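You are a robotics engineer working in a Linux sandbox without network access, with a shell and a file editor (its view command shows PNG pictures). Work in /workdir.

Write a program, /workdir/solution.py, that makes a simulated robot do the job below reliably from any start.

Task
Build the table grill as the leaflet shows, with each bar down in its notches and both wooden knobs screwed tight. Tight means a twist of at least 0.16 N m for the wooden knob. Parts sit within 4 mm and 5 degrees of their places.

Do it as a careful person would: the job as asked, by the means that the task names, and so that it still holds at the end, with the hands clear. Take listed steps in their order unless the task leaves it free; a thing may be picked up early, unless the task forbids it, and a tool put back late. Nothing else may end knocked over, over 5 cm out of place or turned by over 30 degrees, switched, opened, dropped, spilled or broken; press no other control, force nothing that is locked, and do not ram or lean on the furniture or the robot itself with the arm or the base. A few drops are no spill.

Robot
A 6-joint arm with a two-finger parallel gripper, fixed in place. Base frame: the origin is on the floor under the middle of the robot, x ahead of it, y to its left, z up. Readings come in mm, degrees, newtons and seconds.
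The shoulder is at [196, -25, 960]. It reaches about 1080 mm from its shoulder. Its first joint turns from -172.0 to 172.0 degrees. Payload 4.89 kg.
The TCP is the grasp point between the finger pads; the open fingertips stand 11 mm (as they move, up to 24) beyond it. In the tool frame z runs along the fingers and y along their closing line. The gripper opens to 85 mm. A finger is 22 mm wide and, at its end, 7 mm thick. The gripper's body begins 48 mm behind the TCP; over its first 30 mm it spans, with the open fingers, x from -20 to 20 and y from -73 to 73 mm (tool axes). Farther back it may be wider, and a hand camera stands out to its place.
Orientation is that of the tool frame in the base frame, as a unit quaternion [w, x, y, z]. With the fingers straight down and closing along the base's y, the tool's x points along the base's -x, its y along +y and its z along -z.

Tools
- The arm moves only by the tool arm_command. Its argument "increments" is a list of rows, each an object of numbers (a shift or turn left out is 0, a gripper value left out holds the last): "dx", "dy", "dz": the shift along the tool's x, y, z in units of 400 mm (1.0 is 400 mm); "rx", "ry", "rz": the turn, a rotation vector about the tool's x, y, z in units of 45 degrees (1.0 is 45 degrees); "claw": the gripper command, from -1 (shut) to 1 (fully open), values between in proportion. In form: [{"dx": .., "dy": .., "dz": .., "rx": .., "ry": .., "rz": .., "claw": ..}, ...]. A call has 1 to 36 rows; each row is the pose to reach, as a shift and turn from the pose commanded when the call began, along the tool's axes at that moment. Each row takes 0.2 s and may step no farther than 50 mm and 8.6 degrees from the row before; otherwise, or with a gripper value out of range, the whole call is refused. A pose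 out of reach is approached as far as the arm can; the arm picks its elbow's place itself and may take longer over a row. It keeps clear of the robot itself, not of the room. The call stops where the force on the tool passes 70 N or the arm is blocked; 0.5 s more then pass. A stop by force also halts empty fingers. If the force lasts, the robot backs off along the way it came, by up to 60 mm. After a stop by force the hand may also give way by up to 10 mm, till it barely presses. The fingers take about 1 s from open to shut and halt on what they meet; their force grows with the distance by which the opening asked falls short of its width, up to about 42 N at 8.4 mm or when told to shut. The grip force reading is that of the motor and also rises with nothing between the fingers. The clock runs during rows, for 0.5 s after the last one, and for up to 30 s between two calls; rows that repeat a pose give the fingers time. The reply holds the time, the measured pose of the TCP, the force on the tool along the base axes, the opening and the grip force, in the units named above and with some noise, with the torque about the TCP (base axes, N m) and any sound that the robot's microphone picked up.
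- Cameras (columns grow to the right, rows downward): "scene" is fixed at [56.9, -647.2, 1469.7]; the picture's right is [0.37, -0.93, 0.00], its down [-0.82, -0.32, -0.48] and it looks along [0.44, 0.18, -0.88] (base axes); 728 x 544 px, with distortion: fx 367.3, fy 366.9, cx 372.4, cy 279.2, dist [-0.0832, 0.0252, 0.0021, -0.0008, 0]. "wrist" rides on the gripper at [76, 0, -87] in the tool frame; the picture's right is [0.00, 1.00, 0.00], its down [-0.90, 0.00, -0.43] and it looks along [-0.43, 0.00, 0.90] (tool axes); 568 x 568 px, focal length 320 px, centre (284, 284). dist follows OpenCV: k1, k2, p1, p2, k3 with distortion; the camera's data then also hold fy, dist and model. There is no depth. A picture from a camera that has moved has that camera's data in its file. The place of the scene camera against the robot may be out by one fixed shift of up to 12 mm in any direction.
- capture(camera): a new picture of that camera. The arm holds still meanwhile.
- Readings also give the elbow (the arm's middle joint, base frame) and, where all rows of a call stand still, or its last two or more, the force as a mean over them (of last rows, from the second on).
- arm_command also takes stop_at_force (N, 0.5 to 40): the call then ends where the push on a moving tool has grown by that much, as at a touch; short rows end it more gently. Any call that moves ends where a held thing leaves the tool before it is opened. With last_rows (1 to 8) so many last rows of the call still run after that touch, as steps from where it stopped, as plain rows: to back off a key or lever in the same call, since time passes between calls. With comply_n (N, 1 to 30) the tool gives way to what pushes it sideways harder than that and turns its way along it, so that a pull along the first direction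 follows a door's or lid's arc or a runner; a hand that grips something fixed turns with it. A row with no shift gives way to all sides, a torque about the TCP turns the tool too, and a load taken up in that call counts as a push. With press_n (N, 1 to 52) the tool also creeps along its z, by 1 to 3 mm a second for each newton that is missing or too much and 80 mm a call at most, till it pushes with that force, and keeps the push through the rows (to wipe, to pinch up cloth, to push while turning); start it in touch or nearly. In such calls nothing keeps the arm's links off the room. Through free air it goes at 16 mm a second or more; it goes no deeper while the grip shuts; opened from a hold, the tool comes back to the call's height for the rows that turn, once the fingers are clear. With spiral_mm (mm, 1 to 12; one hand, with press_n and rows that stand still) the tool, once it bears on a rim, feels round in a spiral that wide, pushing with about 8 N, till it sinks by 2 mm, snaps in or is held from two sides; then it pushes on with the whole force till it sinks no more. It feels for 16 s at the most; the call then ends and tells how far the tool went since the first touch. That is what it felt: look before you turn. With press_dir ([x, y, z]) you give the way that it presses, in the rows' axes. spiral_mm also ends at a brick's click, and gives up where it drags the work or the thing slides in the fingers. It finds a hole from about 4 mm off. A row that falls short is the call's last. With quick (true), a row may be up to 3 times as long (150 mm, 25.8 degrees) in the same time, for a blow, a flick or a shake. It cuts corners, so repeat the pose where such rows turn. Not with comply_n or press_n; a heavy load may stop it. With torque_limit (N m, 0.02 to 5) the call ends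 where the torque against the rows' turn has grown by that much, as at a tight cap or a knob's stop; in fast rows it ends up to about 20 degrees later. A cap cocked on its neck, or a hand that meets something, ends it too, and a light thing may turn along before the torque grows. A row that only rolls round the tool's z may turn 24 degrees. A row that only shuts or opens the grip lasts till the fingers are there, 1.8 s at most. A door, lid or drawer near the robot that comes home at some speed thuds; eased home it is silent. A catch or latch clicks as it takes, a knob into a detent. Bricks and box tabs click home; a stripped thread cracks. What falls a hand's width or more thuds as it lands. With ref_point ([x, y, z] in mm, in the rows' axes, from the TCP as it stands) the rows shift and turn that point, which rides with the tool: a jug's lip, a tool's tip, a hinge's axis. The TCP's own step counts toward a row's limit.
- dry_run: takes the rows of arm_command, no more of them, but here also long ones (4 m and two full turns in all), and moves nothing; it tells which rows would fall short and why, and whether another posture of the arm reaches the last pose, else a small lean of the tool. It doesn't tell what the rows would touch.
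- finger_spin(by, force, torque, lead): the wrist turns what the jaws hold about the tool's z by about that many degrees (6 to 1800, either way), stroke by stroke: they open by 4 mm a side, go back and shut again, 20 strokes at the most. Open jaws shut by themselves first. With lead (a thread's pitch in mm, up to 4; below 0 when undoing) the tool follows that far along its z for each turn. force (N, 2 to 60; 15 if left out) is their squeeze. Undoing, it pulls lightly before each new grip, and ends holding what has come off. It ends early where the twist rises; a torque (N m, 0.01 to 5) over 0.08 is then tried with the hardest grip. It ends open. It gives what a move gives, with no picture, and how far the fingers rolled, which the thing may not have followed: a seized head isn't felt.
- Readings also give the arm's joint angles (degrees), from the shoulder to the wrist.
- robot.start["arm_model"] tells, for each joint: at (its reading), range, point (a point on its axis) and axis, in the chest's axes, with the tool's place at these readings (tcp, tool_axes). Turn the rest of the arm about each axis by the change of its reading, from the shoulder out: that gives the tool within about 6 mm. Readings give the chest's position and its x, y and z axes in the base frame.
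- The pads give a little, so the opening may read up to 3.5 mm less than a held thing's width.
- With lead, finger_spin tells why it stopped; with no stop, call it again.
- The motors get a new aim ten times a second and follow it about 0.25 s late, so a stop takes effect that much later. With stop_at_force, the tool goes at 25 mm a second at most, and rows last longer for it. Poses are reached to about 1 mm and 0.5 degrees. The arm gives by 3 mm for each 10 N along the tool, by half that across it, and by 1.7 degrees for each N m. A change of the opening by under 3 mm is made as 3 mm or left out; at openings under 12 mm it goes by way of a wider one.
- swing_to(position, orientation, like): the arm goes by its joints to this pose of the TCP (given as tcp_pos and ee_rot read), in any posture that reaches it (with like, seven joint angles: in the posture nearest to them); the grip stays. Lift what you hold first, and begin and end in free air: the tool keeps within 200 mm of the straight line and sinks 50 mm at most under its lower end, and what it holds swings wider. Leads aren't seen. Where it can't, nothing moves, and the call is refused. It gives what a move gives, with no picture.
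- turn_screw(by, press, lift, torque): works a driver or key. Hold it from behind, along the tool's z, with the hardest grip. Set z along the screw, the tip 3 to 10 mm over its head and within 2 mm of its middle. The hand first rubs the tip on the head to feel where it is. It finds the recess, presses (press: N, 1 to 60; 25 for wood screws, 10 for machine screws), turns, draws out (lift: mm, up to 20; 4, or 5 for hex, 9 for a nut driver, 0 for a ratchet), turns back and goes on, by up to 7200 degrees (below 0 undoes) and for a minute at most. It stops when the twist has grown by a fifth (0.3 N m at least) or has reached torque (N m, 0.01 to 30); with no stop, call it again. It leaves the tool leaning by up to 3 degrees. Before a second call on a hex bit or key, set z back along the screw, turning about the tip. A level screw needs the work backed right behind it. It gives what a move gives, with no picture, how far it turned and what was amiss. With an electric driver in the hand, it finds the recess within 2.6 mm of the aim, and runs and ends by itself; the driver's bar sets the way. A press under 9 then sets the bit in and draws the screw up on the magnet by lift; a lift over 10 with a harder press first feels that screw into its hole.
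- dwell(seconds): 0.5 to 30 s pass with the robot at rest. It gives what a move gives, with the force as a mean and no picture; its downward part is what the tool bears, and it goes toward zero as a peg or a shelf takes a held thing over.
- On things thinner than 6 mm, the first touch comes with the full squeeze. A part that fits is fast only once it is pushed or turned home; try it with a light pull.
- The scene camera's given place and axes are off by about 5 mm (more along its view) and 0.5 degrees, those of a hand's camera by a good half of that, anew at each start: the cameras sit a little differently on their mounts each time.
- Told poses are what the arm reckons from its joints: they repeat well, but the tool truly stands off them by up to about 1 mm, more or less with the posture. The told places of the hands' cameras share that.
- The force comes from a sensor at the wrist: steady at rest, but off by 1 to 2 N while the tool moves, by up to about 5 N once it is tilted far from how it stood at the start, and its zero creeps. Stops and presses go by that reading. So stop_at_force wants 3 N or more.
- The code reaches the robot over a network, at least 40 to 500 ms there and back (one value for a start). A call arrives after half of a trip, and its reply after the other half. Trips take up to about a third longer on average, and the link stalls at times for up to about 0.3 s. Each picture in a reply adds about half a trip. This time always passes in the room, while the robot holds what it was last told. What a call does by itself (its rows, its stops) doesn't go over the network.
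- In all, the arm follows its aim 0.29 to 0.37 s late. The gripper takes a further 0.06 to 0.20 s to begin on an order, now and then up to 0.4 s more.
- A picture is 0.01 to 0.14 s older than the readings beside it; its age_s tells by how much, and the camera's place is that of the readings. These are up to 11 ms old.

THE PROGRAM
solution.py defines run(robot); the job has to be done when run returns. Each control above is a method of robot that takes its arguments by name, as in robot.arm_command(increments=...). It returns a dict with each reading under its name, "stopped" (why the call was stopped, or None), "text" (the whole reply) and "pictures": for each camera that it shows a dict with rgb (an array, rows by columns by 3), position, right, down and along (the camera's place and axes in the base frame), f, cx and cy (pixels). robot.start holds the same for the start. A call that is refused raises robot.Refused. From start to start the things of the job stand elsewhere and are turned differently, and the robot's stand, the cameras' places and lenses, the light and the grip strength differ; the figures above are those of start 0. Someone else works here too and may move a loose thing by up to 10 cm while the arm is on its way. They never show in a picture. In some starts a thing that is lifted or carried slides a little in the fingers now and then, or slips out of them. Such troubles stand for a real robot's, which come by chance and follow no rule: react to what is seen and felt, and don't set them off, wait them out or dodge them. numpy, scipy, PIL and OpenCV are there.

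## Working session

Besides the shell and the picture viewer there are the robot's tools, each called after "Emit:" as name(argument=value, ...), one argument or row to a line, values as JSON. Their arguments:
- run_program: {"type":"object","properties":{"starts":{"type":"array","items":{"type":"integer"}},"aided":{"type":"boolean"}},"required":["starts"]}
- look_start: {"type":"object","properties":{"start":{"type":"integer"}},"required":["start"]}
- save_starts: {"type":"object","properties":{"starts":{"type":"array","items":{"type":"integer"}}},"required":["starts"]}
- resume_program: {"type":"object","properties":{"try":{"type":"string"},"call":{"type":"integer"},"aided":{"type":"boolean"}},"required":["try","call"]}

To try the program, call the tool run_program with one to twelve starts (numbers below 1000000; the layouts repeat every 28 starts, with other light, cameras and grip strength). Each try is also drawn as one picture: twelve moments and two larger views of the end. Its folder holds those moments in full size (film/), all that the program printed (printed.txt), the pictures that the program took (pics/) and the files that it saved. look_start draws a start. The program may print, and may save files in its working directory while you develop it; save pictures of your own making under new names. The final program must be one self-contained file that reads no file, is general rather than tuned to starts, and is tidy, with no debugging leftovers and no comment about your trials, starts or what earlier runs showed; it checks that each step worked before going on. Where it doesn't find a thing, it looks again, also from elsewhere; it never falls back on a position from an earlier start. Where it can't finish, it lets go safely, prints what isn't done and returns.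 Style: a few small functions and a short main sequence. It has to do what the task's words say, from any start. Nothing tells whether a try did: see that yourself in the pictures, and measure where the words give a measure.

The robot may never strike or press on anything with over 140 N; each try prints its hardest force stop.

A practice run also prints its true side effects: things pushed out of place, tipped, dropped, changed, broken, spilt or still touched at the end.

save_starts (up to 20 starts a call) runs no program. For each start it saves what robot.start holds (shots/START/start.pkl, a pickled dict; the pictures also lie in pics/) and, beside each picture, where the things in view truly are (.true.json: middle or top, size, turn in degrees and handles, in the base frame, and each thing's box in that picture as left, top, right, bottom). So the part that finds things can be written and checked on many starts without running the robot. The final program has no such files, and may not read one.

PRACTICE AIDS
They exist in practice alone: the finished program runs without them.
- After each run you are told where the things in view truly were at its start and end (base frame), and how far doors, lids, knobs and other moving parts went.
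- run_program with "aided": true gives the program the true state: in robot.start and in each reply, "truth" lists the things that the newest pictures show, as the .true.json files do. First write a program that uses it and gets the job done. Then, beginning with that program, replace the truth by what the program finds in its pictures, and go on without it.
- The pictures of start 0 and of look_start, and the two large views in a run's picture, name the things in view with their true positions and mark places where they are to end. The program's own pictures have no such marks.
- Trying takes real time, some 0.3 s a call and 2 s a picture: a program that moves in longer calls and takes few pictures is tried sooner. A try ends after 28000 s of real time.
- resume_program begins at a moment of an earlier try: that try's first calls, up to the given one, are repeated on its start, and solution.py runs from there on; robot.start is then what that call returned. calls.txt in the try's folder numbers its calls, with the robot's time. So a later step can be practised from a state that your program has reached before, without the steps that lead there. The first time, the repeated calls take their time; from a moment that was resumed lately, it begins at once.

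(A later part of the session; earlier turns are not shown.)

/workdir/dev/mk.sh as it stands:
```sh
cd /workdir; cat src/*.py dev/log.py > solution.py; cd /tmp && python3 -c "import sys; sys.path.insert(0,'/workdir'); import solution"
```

```bash
cd /workdir; sh dev/mk.sh; wc -l src/*.py; cat src/a_geom.py src/b_models.py src/c_arm.py
```

```text
   56 src/a_geom.py
  150 src/b_models.py
  103 src/c_arm.py
  198 src/d_vision.py
  143 src/e_plan.py
  232 src/f_bench.py
  280 src/g_hands.py
   32 src/z_main.py
 1194 total
"""Builds the table grill: knobs, ash pan, coal grate, drip cup, gutter, combs and bars.

Poses are 4x4 matrices in the base frame (mm). Parts are found by matching their models to the
wrist camera's pictures, and every step is checked the same way before the next one begins.
"""
from functools import lru_cache
from itertools import islice, product

import cv2
import numpy as np
from numpy.linalg import inv, norm
from scipy.spatial import ConvexHull
from scipy.spatial.distance import cdist
from scipy.spatial.transform import Rotation


# ---------------------------------------------------------------- poses

def frame(xyz=(0, 0, 0), yaw=0, pitch=0, roll=0):
    T = np.eye(4)
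    T[:3, :3] = Rotation.from_euler("ZYX", [yaw, pitch, roll], degrees=True).as_matrix()
    T[:3, 3] = xyz
    return T


def screw(v):
    """The pose of a shift (mm) and a rotation vector (degrees), given as six numbers."""
    T = np.eye(4)
    T[:3, :3] = Rotation.from_rotvec(v[3:], degrees=True).as_matrix()
    T[:3, 3] = v[:3]
    return T


def unscrew(T):
    return np.r_[T[:3, 3], Rotation.from_matrix(T[:3, :3]).as_rotvec(degrees=True)]


def apply(T, points):
    return np.asarray(points, float) @ T[:3, :3].T + T[:3, 3]


def raised(T, height):
    return frame((0, 0, height)) @ T


def tool(xyz, yaw=0, tilt=0):
    """A hand pointing down, leaning about its closing line (below 0: the camera side is up)."""
    return frame(xyz, yaw, 180 - tilt)


def line(A, B, mm=45, degrees=8):
    """Evenly spaced poses from A (left out) to B."""
    v = unscrew(inv(A) @ B)
    n = int(max(norm(v[:3]) / mm, norm(v[3:]) / degrees)) + 1
    return [A @ screw(v * i / n) for i in range(1, n + 1)]


# ---------------------------------------------------------------- models

RANDOM = np.random.default_rng(0)


def block(xs, ys, zs):
    return np.array(list(product(xs, ys, zs)), float)


def plate(outline, ys):
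    return np.array([(x, y, z) for x, z in outline for y in ys], float)


def rod(x, y, profile, sides=24):
    angles = np.arange(sides) * 2 * np.pi / sides
    return np.array([(x + r * np.cos(a), y + r * np.sin(a), z) for r, z in profile for a in angles])


def pot(y, inner, outer, foot, top):
    return [rod(0, y, [(outer, foot), (outer, top)]), rod(0, y, [(inner, top - 1), (inner, top + 0.3)])]


def mirrored(axis, *solids):
    return [*solids, *(solid * np.where(np.arange(3) == axis, -1, 1) for solid in solids)]


def across(solid):
    return solid[:, [1, 0, 2]]


def tray(length, width, wall, foot, top, flare=0):
    def side(out, half):
        return np.array([(out - d - t, s * (half - d), z) for d, z in ((flare, foot), (0, top))
                         for t in (0, wall) for s in (-1, 1)])
    floor = block((flare - length, length - flare), (flare - width, width - flare), (foot, foot + wall))
    return [floor, *mirrored(0, side(length, width)), *mirrored(1, across(side(width, length)))]


class Shape:
    """A union of convex solids, with points along its edges, their directions and their two face normals."""

    def __init__(self, solids, spacing=3):
        self.solids = solids
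        hulls = [ConvexHull(solid) for solid in solids]
        self.planes = [np.unique(hull.equations.round(5), axis=0) for hull in hulls]
        rows = []
        for hull in hulls:
            for i, j in ((i, j) for i, beside in enumerate(hull.neighbors) for j in beside if j > i):
                normals = hull.equations[[i, j], :3]
                if normals[0] @ normals[1] < 0.9999:
                    a, b = hull.points[np.intersect1d(hull.simplices[i], hull.simplices[j])]
                    n = int(max(norm(b - a) / spacing, norm(b - a) > 1.4))
                    rows += [[a + (b - a) * (k + 0.5) / n, (b - a) / norm(b - a), *normals] for k in range(n)]
        rows = np.array(rows)
        for one, other in ((2, 3), (3, 2)):
            inward = rows[:, one] * (rows[:, one] * rows[:, other]).sum(1)[:, None] - rows[:, other]
            rows = rows[self.distance(rows[:, 0] + 0.2 * (rows[:, one] + inward / norm(inward, axis=1)[:, None])) > 0]
        self.points, self.along, self.normals = rows[:, 0], rows[:, 1], rows[:, 2:]
        self.rarity = ((self.along @ self.along.T) ** 8).mean(1) ** -0.5
        self.middle = (self.points.min(0) + self.points.max(0)) / 2
        faces = np.vstack([hull.points[hull.simplices] for hull in hulls])
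        areas = norm(np.cross(faces[:, 1] - faces[:, 0], faces[:, 2] - faces[:, 0]), axis=1) / 2
        faces = np.repeat(faces, (areas / 150).astype(int), axis=0)
        self.skin = np.r_[self.points, (RANDOM.dirichlet([1, 1, 1], len(faces))[..., None] * faces).sum(1)]

    def distance(self, points):
        """How far at least each point lies outside the shape."""
        return np.min([(points @ p[:, :3].T + p[:, 3]).max(1) for p in self.planes], 0)

    def hides(self, points, eye, margin=-0.15):
        hidden = np.zeros(len(points), bool)
        for p in self.planes:
            a, b = points @ p[:, :3].T + p[:, 3] - margin, p[:, :3] @ eye + p[:, 3] - margin
            cut = a / (a - b + 1e-9)
            hidden |= np.where(a > 0, np.where(b < 0, cut, 9), 0).max(1) < np.where((b > 0) & (a <= 0), cut, 1).min(1)
        return hidden

    def outline(self, eye):
        """The indices of the points on contours and creases that show from eye."""
        facing = np.einsum("ij,ikj->ik", eye - self.points, self.normals) > 0
        sharp = (self.normals[:, 0] * self.normals[:, 1]).sum(1) < 0.75
        shown = np.flatnonzero((facing[:, 0] != facing[:, 1]) | (facing[:, 0] & sharp))
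        return shown[~self.hides(self.points[shown], eye)]


def firebox_solids():
    def wall(outline):
        return across(plate(outline, (115, 118)))
    end = [wall([(-70, 29), (-53, 29), (-53, 82), (-54.5, 86), (-70, 86)]),
           wall([(70, 29), (53, 29), (53, 82), (54.5, 86), (70, 86)]),
           wall([(-47, 29), (47, 29), (47, 82), (45.5, 86), (-45.5, 86), (-47, 82)]),
           block((115, 118), (-54, -46), (29, 69)), block((115, 118), (46, 54), (29, 74.4)),
           block((102, 117), (-67, 67), (45, 53)),
           block((117, 172), (-14, 14), (63, 66)), rod(157.8, 0, [(4, 65), (4, 82)], 16),
           block((100, 117), (-111, -69), (65, 68)), block((114.4, 117), (-111, -82), (65, 78)),
           block((100, 117), (-112.3, -109.4), (65, 78)), block((100, 117), (-84, -81.5), (65, 78))]
    return [block((-118, 118), (-70, 70), (29, 32)), *mirrored(1, block((-118, 118), (67, 70), (29, 86))),
            *mirrored(0, *end), *pot(-97.2, 18.8, 21.8, 25, 37)]


def grate_solids():
    bars = [block((-113, 113), (y - 2.75, y + 2.75), (0, 3.8)) for y in np.arange(-4, 5) * 15.53]
    rails = [block(xs, (-64.9, 64.9), (0, 3.8)) for xs in ((-113, -106), (-4, 4), (106, 113))]
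    return [*bars, *rails, block((-7.2, 7.2), (-19.5, 19.5), (1, 21.5))]


def comb_solids():
    keel = plate([(-111, 0), (111, 0), (114, 9), (114, 12), (-114, 12), (-114, 9)], (-2, 2))
    end = plate([(95, 11), (126, 11), (126, 37), (114, 51), (111.5, 51), (95, 36)], (-2, 2))
    tooth = plate([(-19, 11), (19, 11), (19, 36), (2.5, 51), (-2.5, 51), (-19, 36)], (-2, 2))
    return [keel, *mirrored(0, end), *(tooth + (x, 0, 0) for x in range(-76, 77, 38))]


def bar_solids():
    return mirrored(0, plate([(0, 6), (12.2, 16.6), (10.2, 17.4), (0, 8.8)], (-95, 95)),
                    block((10.2, 12.2), (-95, 95), (16.6, 23)))


def fingertip(width):
    return np.interp(width, [0, 20, 40, 60, 85], [23.8, 24.1, 22.4, 18.7, 10.7])


@lru_cache(None)
def hand(width):
    """The hand at this opening: fingers, palm, wrist and, last, the camera."""
    tip, gap, knuckle = fingertip(width), width / 2, 66 + width / 12
    pad = plate([(gap, tip), (gap + 7, tip), (gap + 8, tip - 38), (gap, tip - 38)], (-11, 11))
    back = plate([(gap + 7, tip - 6), (gap + 13.5, tip - 6), (gap + 14.7, tip - 31), (gap + 7, tip - 31)], (-7.5, 7.5))
    joint = block((gap + 7, gap + 21), (-14, 14), (tip - 31, tip - 42))
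    link = plate([(gap, tip - 38), (gap + 30, tip - 42), (knuckle, -66), (knuckle, -95), (6, -85), (6, -70)], (-18, 18))
    palm = plate([(-8, -48), (8, -48), (20, -55), (20, -80), (-20, -80), (-20, -55)], (-30, 30))
    return Shape([*mirrored(1, across(pad), across(back), across(joint), across(link)), palm, rod(0, 0, [(38, -66), (44, -200)], 12),
                  block((-62, -30), (-15, 15), (-90, -125)), block((62, 105), (-18, 18), (-78, -125))], 6)


SHAPES = {
    "firebox": Shape(firebox_solids()),
    "knob": Shape([rod(0, 0, [(11, 0), (11, 18)]), rod(0, 0, [(11.2, 17.3), (16, 23.2), (16, 39.5), (12, 45)]),
                   rod(0, 0, [(4.6, -0.3), (4.6, 1)], 12)], 2),
    "ash pan": Shape([*tray(100, 64.5, 1.5, 0, 12, 2), block((-6, 6), (-23, 23), (1, 19))]),
    "coal grate": Shape(grate_solids(), 4),
    "drip cup": Shape(pot(0, 15.3, 18, 0, 31)),
    "gutter": Shape([*tray(113.5, 11, 2, 0, 19), rod(0, 0, [(4, 1), (4, 2.3)], 16)]),
    "comb": Shape(comb_solids()),
    "bar": Shape(bar_solids()),
    "leaflet": Shape([plate([(0, 0), (134, 265), (137, 265), (3, 0)], (-210, 210))], 6),
    "rack": Shape(mirrored(1, block((-120, 120), (59, 69), (0, 51))), 6),
    "stand": Shape([block((-75, 75), (-33, 33), (0, 17))], 6),
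}

# ---------------------------------------------------------------- arm

SHOULDER = np.array([60, 0, 960])
UPPER_ARM, FOREARM, SIDE, WRIST, TOOL = 425, 392, 134, 100, 242
FLIP = frame(pitch=180)


def bearing(T):
    return np.degrees(np.arctan2(T[1, 3], T[0, 3] - SHOULDER[0]))


def radius(T):
    return norm((T[:3, 3] - SHOULDER)[:2])


def outward(T, distance):
    """T, shifted away from the robot."""
    return frame(apply(frame(yaw=bearing(T)), (distance, 0, 0))) @ T


def links(q):
    """The frames of the forearm's start and end, of the wrist and of the TCP at joint angles q."""
    elbow = frame(SHOULDER, q[0], q[1]) @ frame((0, 0, UPPER_ARM), pitch=q[2])
    end = elbow @ frame((0, 0, FOREARM), pitch=-q[3])
    wrist = end @ frame((WRIST, SIDE, 0), roll=90 - q[4])
    return elbow, end, wrist, wrist @ frame((0, 0, -TOOL), -q[5]) @ FLIP


def joints(T, slack=0):
    """The joint angles that reach T with the elbow up, or None if they pass their safe ranges by over slack."""
    x, y, z = T[:3, 3] - TOOL * T[:3, 2] - SHOULDER
    out = np.sqrt(max(x * x + y * y - SIDE ** 2, 1))
    turn = np.degrees(np.arctan2(y, x) - np.arctan2(SIDE, out))
    pitch, roll, spin = Rotation.from_matrix((frame(yaw=-turn) @ T @ FLIP)[:3, :3]).as_euler("YXZ", degrees=True)
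    out, z = out - WRIST * np.cos(np.radians(pitch)), z + WRIST * np.sin(np.radians(pitch))
    bend = np.arccos(np.clip((out ** 2 + z ** 2 - UPPER_ARM ** 2 - FOREARM ** 2) / (2 * UPPER_ARM * FOREARM), -1, 1))
    lift = np.arctan2(out, z) - np.arctan2(FOREARM * np.sin(bend), UPPER_ARM + FOREARM * np.cos(bend))
    lift, bend = np.degrees([lift, bend])
    if min(bend - 13, 145 - bend, pitch + 90, 45 - pitch, 66 - abs(roll), 170 - abs(spin)) > -slack:
        return np.array([turn, lift, bend, lift + bend - pitch, 90 - roll, -spin])


def drawn_in(T):
    """T, moved towards the robot until the arm is no longer stretched."""
    while joints(T, 180)[2] < 13:
        T = outward(T, -5)
    return T


def swing(A, B):
    """Poses from A to B by way of the joints, which keeps them inside their ranges."""
    start, goal = joints(A, 180), joints(B, 180)
    n = 1
    while True:
        poses = [links(q)[-1] for q in np.linspace(start, goal, n + 1)]
        if all(len(line(P, Q)) == 1 for P, Q in zip(poses, poses[1:])):
            return poses[1:]
        n += 1 + n // 8


class Arm:
    """Keeps track of the commanded pose, from which the robot counts each call's rows."""

    def __init__(self, robot):
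        self.robot, self.width = robot, 85
        self.note(robot.start, 1)

    def note(self, reply, trust):
        w, x, y, z = reply["ee_rot"]
        self.reply, self.pose = reply, frame(reply["tcp_pos"])
        self.pose[:3, :3] = Rotation.from_quat([x, y, z, w]).as_matrix()
        self.aim = self.pose if trust == 1 else self.aim @ screw(trust * unscrew(inv(self.aim) @ self.pose))

    def follow(self, poses, width=None, **limits):
        """Moves through the poses; False if the move was cut short."""
        self.width = self.width if width is None else width
        poses = [*poses, poses[-1]]
        while poses:
            steps = [unscrew(inv(self.aim) @ T) for T in poses[:36]]
            steps = steps[:next((i for i, step in enumerate(steps) if norm(step[3:]) > 170), 36)]
            rows = [dict(zip(("dx", "dy", "dz", "rx", "ry", "rz"), (step / np.repeat([400, 45], 3)).tolist()),
                         claw=self.width / 42.5 - 1) for step in steps]
            reply = self.robot.arm_command(increments=rows, **limits)
            self.aim, poses = poses[len(rows) - 1], poses[len(rows):]
            if reply["stopped"] or "out of reach" in reply["text"]:
                self.note(reply, 1)
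                return False
            self.note(reply, 0 if limits or poses else 0.4)
        return True

    def move(self, T, width=None):
        return self.follow(line(self.aim, T), width)

    def feel(self, *poses, force=5):
        """Moves slowly through the poses, the last stretch more slowly still, or until the hand meets something."""
        poses = [self.aim, *poses]
        steps = [4] * (len(poses) - 2) + [1.5]
        return self.follow([T for A, B, mm in zip(poses, poses[1:], steps) for T in line(A, B, mm, 1)], stop_at_force=force)

    def grip(self, width):
        self.follow([self.aim], width)
        return self.reply["opening"]
```

```bash
cd /workdir; cat src/d_vision.py src/e_plan.py
```

```text
# ---------------------------------------------------------------- vision

CELL = 3
TINTS = {"firebox": (0.6, -0.17), "knob": (0.2, 0.25)}
GREY = (-0.17, -0.23)
LEVELS = {"firebox": 70, "knob": 25, "ash pan": 10, "coal grate": 3, "drip cup": 22, "gutter": 14, "comb": 30, "bar": 19}


def camera_pose(picture):
    T = np.eye(4)
    T[:3] = np.transpose([picture[key] for key in ("right", "down", "along", "position")])
    return screw(unscrew(T))


class View:
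    """A wrist picture: where it was taken from, its log colours and its edges, the hand blanked out."""

    def __init__(self, picture, camera, mount, width):
        self.told = camera_pose(picture)
        self.tcp, self.pose, self.f = self.told @ inv(camera), self.told @ mount, picture["f"]
        self.centre = np.array([picture["cx"], picture["cy"]]) - 0.5
        self.rgb = picture["rgb"].astype(np.float32)
        self.logs = cv2.GaussianBlur(np.log(self.rgb + 25), (0, 0), 0.6)
        free = np.pad(np.ones(np.subtract(self.rgb.shape[:2], 2), np.uint8), 1)
        for solid in hand(round(width)).solids[:9]:
            cv2.fillConvexPoly(free, cv2.convexHull(self.pixels(apply(self.tcp, solid)).astype(np.int32)), 0)
        self.free = cv2.erode(free, np.ones((9, 9))).astype(np.float32)
        gy, gx = np.gradient(self.logs, axis=(0, 1))
        tensor = np.dstack([(gx * gx - gy * gy).sum(2), (2 * gx * gy).sum(2)])
        self.edges = tensor * (self.free / ((gx * gx + gy * gy).sum(2) + 0.04 ** 2))[..., None]

    def pixels(self, points):
        seen = apply(inv(self.pose), points)
        return seen[..., :2] / np.maximum(seen[..., 2:], 5) * self.f + self.centre

    def outline(self, shape, T, others):
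        """The shape's edge points that this view shows, each with a second point along its edge:
        the farther off, the rarer and so the more telling that direction is."""
        eye = self.pose[:3, 3]
        shown = shape.outline(apply(inv(T), eye))
        pairs = np.stack([shape.points[shown], (shape.points + shape.along * shape.rarity[:, None])[shown]])
        pairs = pairs[:, sample(self.free, self.pixels(apply(T, pairs[:1])))[0] > 0.99]
        for other, pose in others:
            pairs = pairs[:, ~other.hides(apply(inv(pose) @ T, pairs[0]), apply(inv(pose), eye))]
        return pairs


def sample(image, pixels, kind=cv2.INTER_LINEAR):
    if not pixels.size:
        return np.zeros(pixels.shape[:-1] + image.shape[2:])
    pixels = pixels.astype(np.float32)
    return cv2.remap(image, pixels[..., 0], pixels[..., 1], kind)


def support(poses, outlines, blur):
    """For each pose, how well the outlines lie on picture edges of their direction: 1 at best."""
    total, weight = np.zeros(len(poses)), 1e-9
    for view, pairs in outlines:
        pairs = pairs[:, ::len(poses) * pairs.shape[1] // 150000 + 1]
        u = view.pixels(pairs[:, None] @ poses[:, :3, :3].transpose(0, 2, 1) + poses[:, None, :3, 3])
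        width = blur * view.f / norm(poses[0, :3, 3] - view.pose[:3, 3])
        edges = sample(cv2.GaussianBlur(view.edges, (0, 0), width + 0.4), u[0])
        turn = 2 * np.arctan2(u[1, ..., 1] - u[0, ..., 1], u[1, ..., 0] - u[0, ..., 0])
        length = norm(u[1, 0] - u[0, 0], axis=1)
        total -= (edges[..., 0] * np.cos(turn) + edges[..., 1] * np.sin(turn)) @ length
        weight += length.sum()
    return total / weight


def pulls(view, points, width):
    """The nearest picture edge across each outline point: its offset, its weight and the way it pulls."""
    u = view.pixels(points)
    along = (u[1] - u[0]) / (norm(u[1] - u[0], axis=1)[:, None] + 1e-9)
    normal = along[:, ::-1] * (-1, 1)
    steps = np.arange(-2 * width - 2, 2 * width + 2.1, 0.5)
    probe = u[0][:, None] + steps[:, None] * normal[:, None]
    profile = sum(sample(view.logs, probe + k * along[:, None], cv2.INTER_CUBIC) for k in (-1.5, 0, 1.5)) / 3
    slope = norm(profile[:, 2:] - profile[:, :-2], axis=2)
    a, b, c = slope[:, :-2], slope[:, 1:-1], slope[:, 2:]
    offset = steps[2:-2] + 0.25 * (a - c) / np.minimum(a - 2 * b + c, -1e-6)
    weight = np.where((b >= a) & (b > c), b ** 2 / (b ** 2 + 0.07 ** 2) * np.exp(-0.5 * (offset / width) ** 2), 0)
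    best = np.arange(len(weight)), weight.argmax(1)
    seen = apply(inv(view.pose), points[0])
    way = np.c_[normal, -(normal * seen[:, :2]).sum(1) / seen[:, 2]] * view.f / seen[:, 2:]
    return offset[best], weight[best], way @ view.pose[:3, :3].T


def levers(points, way, axes):
    """How the pulls change as the points shift along and turn about the given axes."""
    way = way @ axes[:3, :3]
    return np.c_[way, np.radians(np.cross(apply(inv(axes), points), way))]


def snap(T, outlines, leeway, axes, widths=(2, 1.5, 1, 1, 0.8, 0.8)):
    """T, moved within the leeway (along and about axes) until the outlines lie on the edges."""
    v, prior = np.zeros(6), 8 / (np.square(leeway) + 1e-9)
    for width in widths:
        A, b, moved = np.diag(prior), -prior * v, axes @ screw(v)
        for view, pairs in outlines:
            points = apply(moved @ inv(axes) @ T, pairs)
            offset, weight, way = pulls(view, points, width)
            J = levers(points[0], way, moved)
            A, b = A + J.T @ (J * weight[:, None]), b + J.T @ (weight * offset)
        v = unscrew(screw(v) @ screw(1.4 * np.linalg.solve(A, b)))
    return axes @ screw(v) @ inv(axes) @ T


def outlines_of(shape, T, views, others=()):
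    found = [(view, view.outline(shape, T, others)) for view in views]
    return [(view, pairs) for view, pairs in found if pairs.shape[1] > 10]


def fit(shape, T, views, leeway, axes=None, others=()):
    """The pose near T that the views support best, and that support."""
    axes = frame(apply(T, shape.middle)) if axes is None else axes
    outlines, leeway = outlines_of(shape, T, views, others), np.array(leeway, float)
    if not outlines:
        return T, 0
    tries, count = np.zeros((1, 6)), 1500
    for share in (1, 0.3, 0.1):
        tries = np.r_[tries, tries[np.arange(count) % len(tries)] + RANDOM.uniform(-share, share, (count, 6)) * leeway]
        poses = np.tile(np.eye(4), (len(tries), 1, 1))
        poses[:, :3, :3], poses[:, :3, 3] = Rotation.from_rotvec(tries[:, 3:], degrees=True).as_matrix(), tries[:, :3]
        poses = axes @ poses @ inv(axes) @ T
        order = np.argsort(-support(poses, outlines, share * leeway[:3].max() / 10))
        tries, count = tries[order[:12]], 400
    results = []
    for pose in (T, poses[order[0]]):
        outlines = outlines_of(shape, pose, views, others)
        pose = snap(pose, outlines, leeway, axes)
        results.append((pose, support(pose[None], outlines, 0)[0]))
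    return max(results, key=lambda result: result[1])


def calibrate(shape, T, views):
    """Fits the shape's pose and the camera's true seat on the hand together: the support, the pose and the seat."""
    mount = np.eye(4)
    for width in (6, 5, 4, 3, 3, 2, 2, 1.5, 1.5, 1, 1, 1, 0.8, 0.8):
        A, b = np.diag([1, 1, 1, 1e9, 1e9, 1, 1, 1, 1, 50, 50, 50.0]), np.zeros(12)
        for view in views:
            view.pose = view.told @ mount
        outlines = outlines_of(shape, T, views)
        for view, pairs in outlines:
            points = apply(T, pairs)
            offset, weight, way = pulls(view, points, width)
            J = np.c_[levers(points[0], way, T), -levers(points[0], way, view.pose)]
            A, b = A + J.T @ (J * weight[:, None]), b + J.T @ (weight * offset)
        step = 1.4 * np.linalg.solve(A, b)
        T, mount = T @ screw(step[:6]), mount @ screw(step[6:])
    return support(T[None], outlines, 0)[0], T, mount


def plan_view(views, images, grid):
    """The mean of one image for each view at a grid of points."""
    total, count = 0, 1e-3
    for view, image in zip(views, images):
        u = view.pixels(grid)
        total, count = total + sample(image * view.free, u), count + sample(view.free, u)
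    return total / count


def likeness(name, views):
    """For each view, how much each pixel has the named thing's colour rather than the table's."""
    logs = [np.log(cv2.GaussianBlur(view.rgb, (0, 0), 0.8) + 6) for view in views]
    colours = [np.dstack([-np.diff(log), log.mean(2)]) for log in logs]
    lit = np.vstack([colour[view.free > 0][::50] for view, colour in zip(views, colours)])
    table = np.median(lit[(lit[:, 0] > 0.08) & (lit[:, 1] > lit[:, 0])], axis=0)
    result = []
    for colour in (colour - table for colour in colours):
        tint = np.float32(TINTS.get(name, GREY))
        share = colour[..., :2] @ tint / (tint @ tint)
        aside = norm(colour[..., :2] - share[..., None] * tint, axis=2) / norm(tint)
        like = np.clip(2 * share - 0.4 - 2 * np.maximum(aside - 0.35 * share, 0), 0, 1)
        dark = np.clip(-2 * colour[..., 2] - 0.8, 0, 1)
        result.append(dark if name == "comb" else like)
    return result


def sightings(name, rest, views, centre, reach):
    """Rough poses, best first, at which the thing's footprint has its colour and the rim around it has not."""
    solids = [apply(rest, solid) for solid in SHAPES[name].solids[:3 if name == "firebox" else None]]
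    x, y = np.meshgrid(*(centre[k] + np.arange(-reach, reach, CELL) for k in (0, 1)))
    plan = plan_view(views, likeness(name, views), np.dstack([x, y, np.full(x.shape, apply(rest, (0, 0, LEVELS[name]))[2])]))
    band = 8 if name == "firebox" else 3
    half = int(norm(np.vstack(solids)[:, :2], axis=1).max() / CELL) + 2 * band + 4
    yaws, scores = np.arange(0, 360 if name == "knob" else 180, 4 if half > 30 else 20), []
    for yaw in yaws:
        foot = np.zeros((2 * half + 1,) * 2, np.uint8)
        for solid in solids:
            corners = (apply(frame(yaw=yaw), solid)[:, :2] / CELL + half) * 16
            cv2.fillConvexPoly(foot, cv2.convexHull(corners.astype(np.int32)), 1, shift=4)
        foot = cv2.dilate(foot, np.ones((3, 3)), iterations=3 * (name == "comb"))
        rim = cv2.dilate(foot, np.ones((3, 3)), iterations=band) - foot
        scores.append(cv2.filter2D(plan, -1, foot / foot.sum() - rim / rim.sum()))
    best, turn = np.max(scores, 0), np.argmax(scores, 0)
    peaks = sorted(zip(*np.nonzero((best == cv2.dilate(best, np.ones((9, 9)))) & (best > 0.1))), key=lambda at: -best[at])
    return [(frame((x[at], y[at], 0), yaws[turn[at]]) @ rest, best[at]) for at in peaks]

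# ---------------------------------------------------------------- grasps

LIFT = 38
LEANS = (0, 10, -10, 20, -20, -30, 30, -38, 38, -42, 42, -45, -48, -52, -56)
SLOPE = np.degrees(np.arctan2(74.4 - 69, 100))
STEPS = [
    *(("knob", frame((x, 0, 66))) for x in (-157.8, 157.8)),
    ("ash pan", frame((0, 0, 32))),
    ("coal grate", frame((0, 0, 53))),
    ("drip cup", frame((0, -97.2, 28))),
    ("gutter", frame((0, -97, 68))),
    ("comb", frame((0, -50, 59))),
    ("comb", frame((0, 50, 64.4))),
    *(("bar", frame((x, 0, 92), roll=SLOPE)) for x in (-95, -57, -19, 19, 57, 95)),
]


class Grasp:
    """A hand pose in a part's frame (or in base), given by the fingertips. The jaws open by play beyond width,
    and where there is little room on one side, the open hand may keep to the other side by shift."""

    def __init__(self, tip, width, play, yaw=0, tilt=0, cost=0, shift=0, base=frame()):
        self.pose = base @ tool(tip, yaw, tilt) @ frame((0, 0, -fingertip(width)))
        self.width, self.opening, self.cost, self.shift = width, width + play, cost, shift


def dip(tilt):
    """How far the corner of a leaning fingertip hangs below its middle."""
    return 11 * abs(np.sin(np.radians(tilt)))


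def round_grasps(height, width, tilts):
    """Grasps across a cylinder. Those from its side reach as far round it as the table allows where it lies."""
    depths = [8 if abs(tilt) < 45 else (14 - dip(abs(tilt) - 90)) / abs(np.sin(np.radians(tilt))) for tilt in tilts]
    return [Grasp(apply(frame((0, 0, height), pitch=-tilt), (0, 0, -depth)), width, play, 0, tilt, 20 - play)
            for tilt, depth in zip(tilts, depths) for play in (18, 10)]


def handle_grasps(height, thickness, length):
    return [Grasp((0, 0, height + dip(tilt)), width, 15, yaw, tilt, cost)
            for width, yaw, cost in ((thickness, 90, 0), (length, 0, 10)) for tilt in LEANS]


SHALLOW = 100
GRASPS = {
    "firebox": [Grasp((0, 68.5, 68), 3, 11)],
    "knob": [*round_grasps(31, 32, (0, -60, -52, -70, 60, 52, 70, 90, -90, 110, -110, 125)),
             *round_grasps(6, 22, (90, -90, 115, -115))],
    "ash pan": handle_grasps(4, 12, 46),
    "coal grate": handle_grasps(6.5, 14.4, 39),
    "drip cup": [*(Grasp((0, 0, 12 + dip(tilt)), 36, 14, 0, tilt) for tilt in LEANS[:6]),
                 *round_grasps(20, 36, (45, -45, 60, -60, 90, -90))],
    "gutter": [Grasp((x, 0, z + dip(tilt)), 22, 7, 0, tilt, abs(x) / 2 + cost, 2.6) for x in (0, 25, -25, -50, -70)
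               for z, cost in ((3.5, 0), (12.5, SHALLOW)) for tilt in LEANS[:8]],
    "comb": [Grasp((x, 0, z + dip(tilt)), 4, 10, 0, tilt, abs(x) / 2 + cost) for z, cost in ((26, 0), (33, 40), (41, SHALLOW))
             for x in (0, 38, -38, 76, -76) for tilt in LEANS[:5]],
    # Between two bars there is room for the fingertips only. A bar that has rolled over is taken by a flank and the far rim.
    "bar": [*(Grasp((0, y, 8 + dip(tilt)), 24.4, 8, 90, tilt, abs(y) / 2) for y in (0, 79, -79) for tilt in LEANS[:6]),
            *(Grasp((0, 0, 18.3 + abs(tilt) / 8), 24.4, 6, 90, tilt, SHALLOW) for tilt in LEANS[:6]),
            *(Grasp((9.8, 0, 1.2 + dip(tilt)), 22, 6.5, yaw, tilt, 20, base=frame((0, 0, 6), pitch=-roll))
              for roll in (41, 49) for yaw in (90, -90) for tilt in (0, 10, -10))],
}


def turns(name):
    """The turns about its upright axis that leave a part looking the same."""
    return [frame(yaw=yaw) for yaw in range(0, 360, 15 if name in ("knob", "drip cup") else 180)]


def clearance(T, width, obstacles, level):
    """The least gap between the hand or the wrist at T and the obstacle points or the table."""
    q = joints(T, 7)
    if q is None:
        return -99
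    elbow, end, wrist, _ = links(q)
    bones = np.r_[np.linspace(elbow[:3, 3], end[:3, 3], 9)[4:], apply(wrist, [(0, 0, 25), (0, 0, -30)]),
                  apply(end, [(0, -10, 0), (0, 60, 0), (-25, SIDE, 0), (40, SIDE, 0)])]
    near = apply(inv(T), obstacles)
    near = near[norm(near - (0, 0, -60), axis=1) < 150]
    low = bones[bones[:, 2] < obstacles[:, 2].max() + 70]
    gaps = [hand(round(width)).distance(near), apply(T, hand(round(width)).points)[:, 2] - level,
            bones[:, 2] - level - 55, cdist(low, obstacles[::5]).ravel() - 55]
    return np.concatenate(gaps).min()


def over(T, level):
    """The pose at carrying height above T."""
    return drawn_in(raised(T, max(level + 195 - T[2, 3], 0)))


def backed(T, distance):
    """The hand pose T, drawn upward in the plane of the pads."""
    up = np.array([0, 0, 1]) - T[2, 1] * T[:3, 1]
    return frame(distance * up / norm(up)) @ T


def aside(g, T, obstacles, level):
    """The pose of the open hand about the grasp at T."""
    options = [T @ frame((0, y, 0)) for y in (0, g.shift, -g.shift) if g.shift]
    return next((P for P in options if clearance(P, g.opening, obstacles, level) > 0.4), T)


def approach_cost(g, T, lift, obstacles, level):
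    """How awkward it is to come down to the grasp at T from lift above it; infinite if that can't be done."""
    if T[2, 2] > -0.3 or joints(T) is None or joints(raised(T, lift)) is None or joints(over(T, level), 3) is None:
        return np.inf
    gap = np.inf
    for P in (aside(g, T, obstacles, level), backed(T, LIFT / 2), *line(raised(T, lift), over(T, level), 60), raised(T, lift)):
        if (gap := min(gap, clearance(P, g.opening, obstacles, level))) < 0.4:
            return np.inf
    lean, slant = np.degrees([np.arccos(-T[2, 2] * 0.99999), abs(np.arcsin(T[2, 1]))])
    return lean + 3 * slant + 3 * max(10 - gap, 0) + abs(joints(T)[5]) / 20


def ways(name, poses, obstacles, level, grasps=None, lift=LIFT):
    """For each grasp that works on a part at one of the poses: the least cost of coming there, and that hand pose."""
    found = {}
    for g in GRASPS[name] if grasps is None else grasps:
        options = [pose @ turn @ g.pose for pose in poses for turn in turns(name)]
        costs = [approach_cost(g, T, lift, obstacles, level) for T in options]
        if min(costs) < np.inf:
            found[g] = min(costs), options[np.argmin(costs)]
    return found


def best_way(here, there):
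    """The least awkward grasp that works at both ends, and the hand poses there, or None."""
    g = min((g for g in here if g in there), key=lambda g: g.cost + here[g][0] + there[g][0], default=None)
    return g and (g, here[g][1], there[g][1])


def lift_of(seat):
    """How far above its seat a part hangs clear of the firebox and of what is on it."""
    return max(118 - seat[2, 3], LIFT)


def ways_to_seat(name, box, seat, obstacles, level):
    """A knob is first stood on its stud, and a bar is let into its notches from where the fingers still have room.
    A comb or the gutter may go in a little aslant, and then rights itself."""
    pivot, seat = frame(0.6 * SHAPES[name].middle), raised(seat, {"knob": 8, "bar": 10}.get(name, 0))
    slants = (0, 3, -3, 6, -6) if name in ("comb", "gutter") else (0,)
    return ways(name, [box @ seat @ pivot @ frame(roll=slant) @ inv(pivot) for slant in slants], obstacles, level, lift=lift_of(seat))
```

```bash
cd /workdir; cat src/f_bench.py
```

```text
# ---------------------------------------------------------------- finding things

TABLE = 750
COUNTS = {"ash pan": 1, "coal grate": 1, "gutter": 1, "bar": 6, "comb": 2, "knob": 2, "drip cup": 1}
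HOLDERS = {"bar": "rack", "comb": "stand"}
RESTS = {"knob": [frame((22.5, 0, 16), pitch=-90), frame()], "comb": [frame((0, 0, 6))], "bar": [frame((0, 0, 30))]}
FALLEN = {"bar": [frame((-9.3, 0, 0), pitch=41) @ frame((0, 0, -6))], "drip cup": [frame((15.5, 0, 18), pitch=-90)]}
PROOF = {"bar": 0.5, "comb": 0.42, "knob": 0.42}


class Mishap(Exception):
    """A step went wrong and is worth another try."""


class Thing:
    """Something on the table. It has a seat while it is built into the firebox, and a grip while it is held."""

    def __init__(self, name, pose):
        self.name, self.shape, self.pose = name, SHAPES[name], pose
        self.seat = self.grasp = self.grip = self.source = None
        self.views, self.checked = [], False


class Bench:
    """The robot and what it knows of the table."""

    def __init__(self, robot):
        self.robot, self.arm = robot, Arm(robot)
        self.camera = inv(self.arm.pose) @ camera_pose(robot.start["pictures"]["wrist"])
        self.mount, self.level = np.eye(4), TABLE
        self.box, self.things, self.held, self.ground = None, [], None, np.zeros((0, 2))

    def add(self, name, pose):
        self.things.append(Thing(name, pose))
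        return self.things[-1]

    def loose(self, name):
        return [thing for thing in self.things if thing.name == name and thing.seat is None]

    def seated(self, seat):
        return next((thing for thing in self.things if thing.seat is seat), None)

    def others(self, *things):
        """The shapes and poses of all but the given things."""
        for thing in self.things:
            if thing.seat is not None:
                thing.pose = self.box.pose @ thing.seat
            elif thing is self.held:
                thing.pose = self.arm.pose @ thing.grip
        return [(thing.shape, thing.pose) for thing in self.things if thing not in things]

    def hiding(self, thing):
        """The shapes and poses of the things that may hide parts of this one."""
        return [(shape, T) for shape, T in self.others(thing) if shape is not SHAPES["rack"] and norm((T - thing.pose)[:2, 3]) < 300]

    def obstacles(self, *things):
        return np.vstack([apply(T, shape.skin) for shape, T in self.others(self.held, *things)])

    def fit(self, thing, views, leeway, axes=None):
        hiding = self.hiding(thing)
        return fit(thing.shape, thing.pose, views, leeway, axes, hiding)

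    def holding(self):
        return self.arm.reply["opening"] > self.held.grasp.width / 2

    def rise(self):
        if not self.arm.move(over(self.arm.aim, self.level)):
            raise Mishap("the arm was stopped as it rose")

    def travel(self, goal, width=None):
        """Goes to a pose at carrying height, on the robot's side of the leaflet and above all parts."""
        start, goal = self.arm.aim, drawn_in(goal)
        carried = hand(85).points if self.held is None else np.r_[hand(85).points, apply(self.held.grip, self.held.shape.points)]
        limit = 780 if len(line(start, goal, 50, 10)) > 3 else np.inf
        for height in range(0, 200, 20):
            A, B = (drawn_in(raised(outward(T, min(limit - radius(T), 0)), height)) for T in (start, goal))
            way = swing(A, B)
            if min(apply(T, carried)[:, 2].min() for T in way) > self.level + 125:
                break
        if not self.arm.follow([*line(start, A), *way, *line(B, goal)], width):
            raise Mishap("the arm was stopped on its way")

    def look(self, goal=None):
        if goal is not None:
            self.travel(goal, None if self.held else 85)
        picture = self.robot.capture(camera="wrist")["pictures"]["wrist"]
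        return View(picture, self.camera, self.mount, self.arm.reply["opening"])

    def look_at(self, T, turn=0, distance=300):
        """A picture with T in its middle, taken from the robot's side or, with a turn, from round the corner."""
        spot = (*T[:2, 3], self.level + 25)
        tilt = np.clip((radius(T) - 880) / 6, 0, 25) * (turn == 0)
        return self.look(tool(spot, bearing(T) + turn, tilt) @ frame(-apply(self.camera, (0, 0, distance))))


def overlaps(shape, T, others):
    """Whether, seen from above, the shape at T shares much of its ground with one of the others, holders aside."""
    ground = apply(T, shape.points[::3]) * (1, 1, 0)
    return any(other.hides(apply(inv(pose), ground), apply(inv(pose), (*T[:2, 3], 1e5)), 4).mean() > 0.3 for other, pose in others
               if norm(pose[:2, 3] - T[:2, 3]) < 250 and other not in (SHAPES["rack"], SHAPES["stand"]))


def find(bench, name, views, centre, reach, known, count=1, fallen=False):
    """The poses of up to count things of this name that the views show apart from the known ones, surest first."""
    shape, found = SHAPES[name], []
    leeway = {"firebox": (20, 20, 0, 0, 0, 6), "knob": (10, 10, 0, 0, 0, 25), "drip cup": (10, 10, 0, 0, 0, 25), "comb": (20, 20, 0, 0, 0, 4)}
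    for rest in RESTS.get(name, [frame()]) + FALLEN.get(name, []) * fallen:
        rough = (s for s in sightings(name, raised(rest, bench.level), views, centre, reach) if not overlaps(shape, s[0], known))
        for (T, colour), turn in product(islice(rough, count + 6), (0, 180) if name == "firebox" or fallen else (0,)):
            T, edges = fit(shape, T @ inv(rest) @ frame(yaw=turn) @ rest, views, leeway.get(name, (12, 12, 0, 0, 0, 4)))
            found += [(edges + colour / 2, T)] if edges > PROOF.get(name, 0.55) else []
    poses = []
    for _, T in sorted(found, key=lambda entry: -entry[0]):
        poses += [] if overlaps(shape, T, [*known, *((shape, P) for P in poses)]) else [T]
    return poses[:count]


def find_firebox(bench):
    """Finds the firebox, and from all round it the table's height and the camera's true seat."""
    shape, rest = SHAPES["firebox"], frame((0, 0, bench.level))
    for turn in (0, -30, 30):
        ahead = frame((*SHOULDER[:2], bench.level), turn)
        views = [bench.look(ahead @ tool((560, 0, 380), 0, 20))]
        T, colour = next(iter(sightings("firebox", rest, views, apply(ahead, (800, 0, 0)), 600)), (None, 0))
        if colour > 0.4:
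            views += [bench.look(frame(T[:3, 3], bearing(T)) @ tool(*pose)) for pose in (
                ((-20, -30, 270), 90, 0), ((-130, 0, 210), 0, 22), ((-20, 30, 270), -90, 0), ((-90, 110, 230), -120, -25))]
            T = sightings("firebox", rest, views, T[:3, 3], 300)[0][0]
            rough = [fit(shape, T @ frame(yaw=yaw), views, (25, 25, 0, 0, 0, 8))[0] for yaw in (0, 180)]
            edges, T, mount = max((calibrate(shape, T, views) for T in rough), key=lambda result: result[0])
            if edges > 0.55:
                bench.box, bench.mount, bench.level = bench.add("firebox", T), mount, T[2, 3]
                return
    raise Mishap("the firebox wasn't found")


def find_leaflet(bench, views):
    """Notes the leaflet if it stands behind the firebox, where it could be in the hand's way."""
    behind = frame(bench.box.pose[:3, 3], bearing(bench.box.pose))
    guesses = [behind @ frame((x, y, 0), yaw) for x, y, yaw in product((130, 190, 250), range(-180, 181, 60), (-15, 10))]
    T, edges = max((fit(SHAPES["leaflet"], T, views, (35, 35, 0, 0, 0, 14), T) for T in guesses), key=lambda result: result[1])
    if edges > 0.55:
        bench.add("leaflet", T)


def missing(bench):
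    counts = {name: count - sum(thing.name == name for thing in bench.things) for name, count in COUNTS.items()}
    return {name: count for name, count in counts.items() if count}


def survey(bench, side):
    """Sweeps the camera over the table and notes the missing parts, the parts' holders and the leaflet."""
    middle = frame((*SHOULDER[:2], bench.level), bearing(bench.box.pose))
    views = [bench.look(middle @ tool((480, 0, 330), 0, 15))]
    for step, out in ((-44, 780), (-34, 640), (-24, 800), (-12, 640), (0, 800), (12, 660), (22, 800), (33, 800)):
        spot = middle @ frame(yaw=step - 9 + 9 * side) @ frame((out, 0, 380), pitch=(640 - out) / 14)
        views.append(bench.look(spot @ tool((0, 0, 0), 90 * side)))
    if not bench.loose("leaflet"):
        find_leaflet(bench, views)
    begun = any(thing.checked for thing in bench.things)
    for name, count in missing(bench).items():
        for T in find(bench, name, views, bench.box.pose[:3, 3], 800, bench.others(), count, begun):
            bench.ground = np.r_[bench.ground, apply(T, bench.add(name, T).shape.points)[:, :2]]
    for name, holder in HOLDERS.items():
        if (poses := [thing.pose for thing in bench.loose(name)]) and not begun:
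            bench.things = [thing for thing in bench.things if thing.name != holder]
            bench.add(holder, frame((*np.mean(poses, 0)[:2, 3], bench.level), unscrew(poses[0])[5]))


def tumbled(bench, thing, views):
    """The likeliest pose of a part that has tipped over or shifted about where it was, and its support."""
    shape, long = thing.shape, np.argmax(np.ptp(thing.shape.points, axis=0))
    axes, hiding = thing.pose @ frame(shape.middle), bench.hiding(thing)
    leeway = np.r_[8, 8, 8, np.where(np.arange(3) == long, 10, 4)]
    guesses = [axes @ screw(np.r_[0, 0, 0, np.eye(3)[long] * roll]) @ inv(axes) @ thing.pose for roll in range(-60, 61, 20)]
    results = [fit(shape, raised(T, height), views, leeway, raised(axes, height), hiding) for T in guesses for height in (0, 8)]
    return max(results, key=lambda result: result[1])


def sight(bench, thing):
    """Looks at a loose part from nearby, and all round for it if it isn't as it was. Tells whether it was seen."""
    thing.views, proof = [bench.look_at(thing.pose)], PROOF.get(thing.name, 0.55)
    T, edges = bench.fit(thing, thing.views, (10, 10, 0, 0, 0, 12 if thing.name in ("knob", "drip cup") else 4))
    if edges < proof or thing.source is not None:
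        thing.views += [bench.look_at(thing.pose, turn) for turn in (-80, 80)]
        poses = find(bench, thing.name, thing.views, thing.pose[:3, 3], 330, bench.others(thing), fallen=True)
        results = [fit(thing.shape, T, thing.views, (2, 2, 1, 1, 1, 2), others=bench.hiding(thing)) for T in poses]
        T, edges = max([*results, tumbled(bench, thing, thing.views)], key=lambda result: result[1])
    if edges > proof:
        thing.pose, thing.source = T, None
        for other in bench.loose(thing.name):
            if other is not thing and norm((other.pose - T)[:2, 3]) < 130:
                P, support = bench.fit(other, thing.views, (12, 12, 0, 0, 0, 4))
                other.pose = P if support > proof else other.pose
    return edges > proof


def in_order(bench, name):
    """The loose parts of this name: first any that has been disturbed, then the least hemmed in and nearest."""
    def rank(thing):
        gaps = [norm((other.pose - thing.pose)[:2, 3]) for other in (bench.box, *bench.loose(name))]
        return thing.source is None, sum(gap < 43 for gap in gaps), gaps[0]
    return sorted(bench.loose(name), key=rank)


def sighted(bench, name):
    """Yields the loose parts of this name as they are seen. Where they aren't, the table is searched anew."""
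    for side in (1, -1, None):
        lost = []
        for thing in in_order(bench, name):
            if sight(bench, thing):
                yield thing
            else:
                lost.append(thing)
        if side and (lost or name in missing(bench)):
            bench.things = [thing for thing in bench.things if thing not in lost]
            survey(bench, side)
        else:
            return


def see_firebox(bench, views):
    """Updates the firebox's pose from the views. If it has been moved, it is sought anew."""
    box = bench.box
    T, edges = bench.fit(box, views, (4, 4, 0.3, 0, 0, 1.5))
    if edges < 0.45:
        bench.rise()
        views = [bench.look_at(box.pose, turn, 380) for turn in (-80, 0, 80)]
        box.pose = next(iter(find(bench, "firebox", views, box.pose[:3, 3], 400, [])), box.pose)
        raise Mishap("the firebox isn't where it was")
    box.pose = T
```

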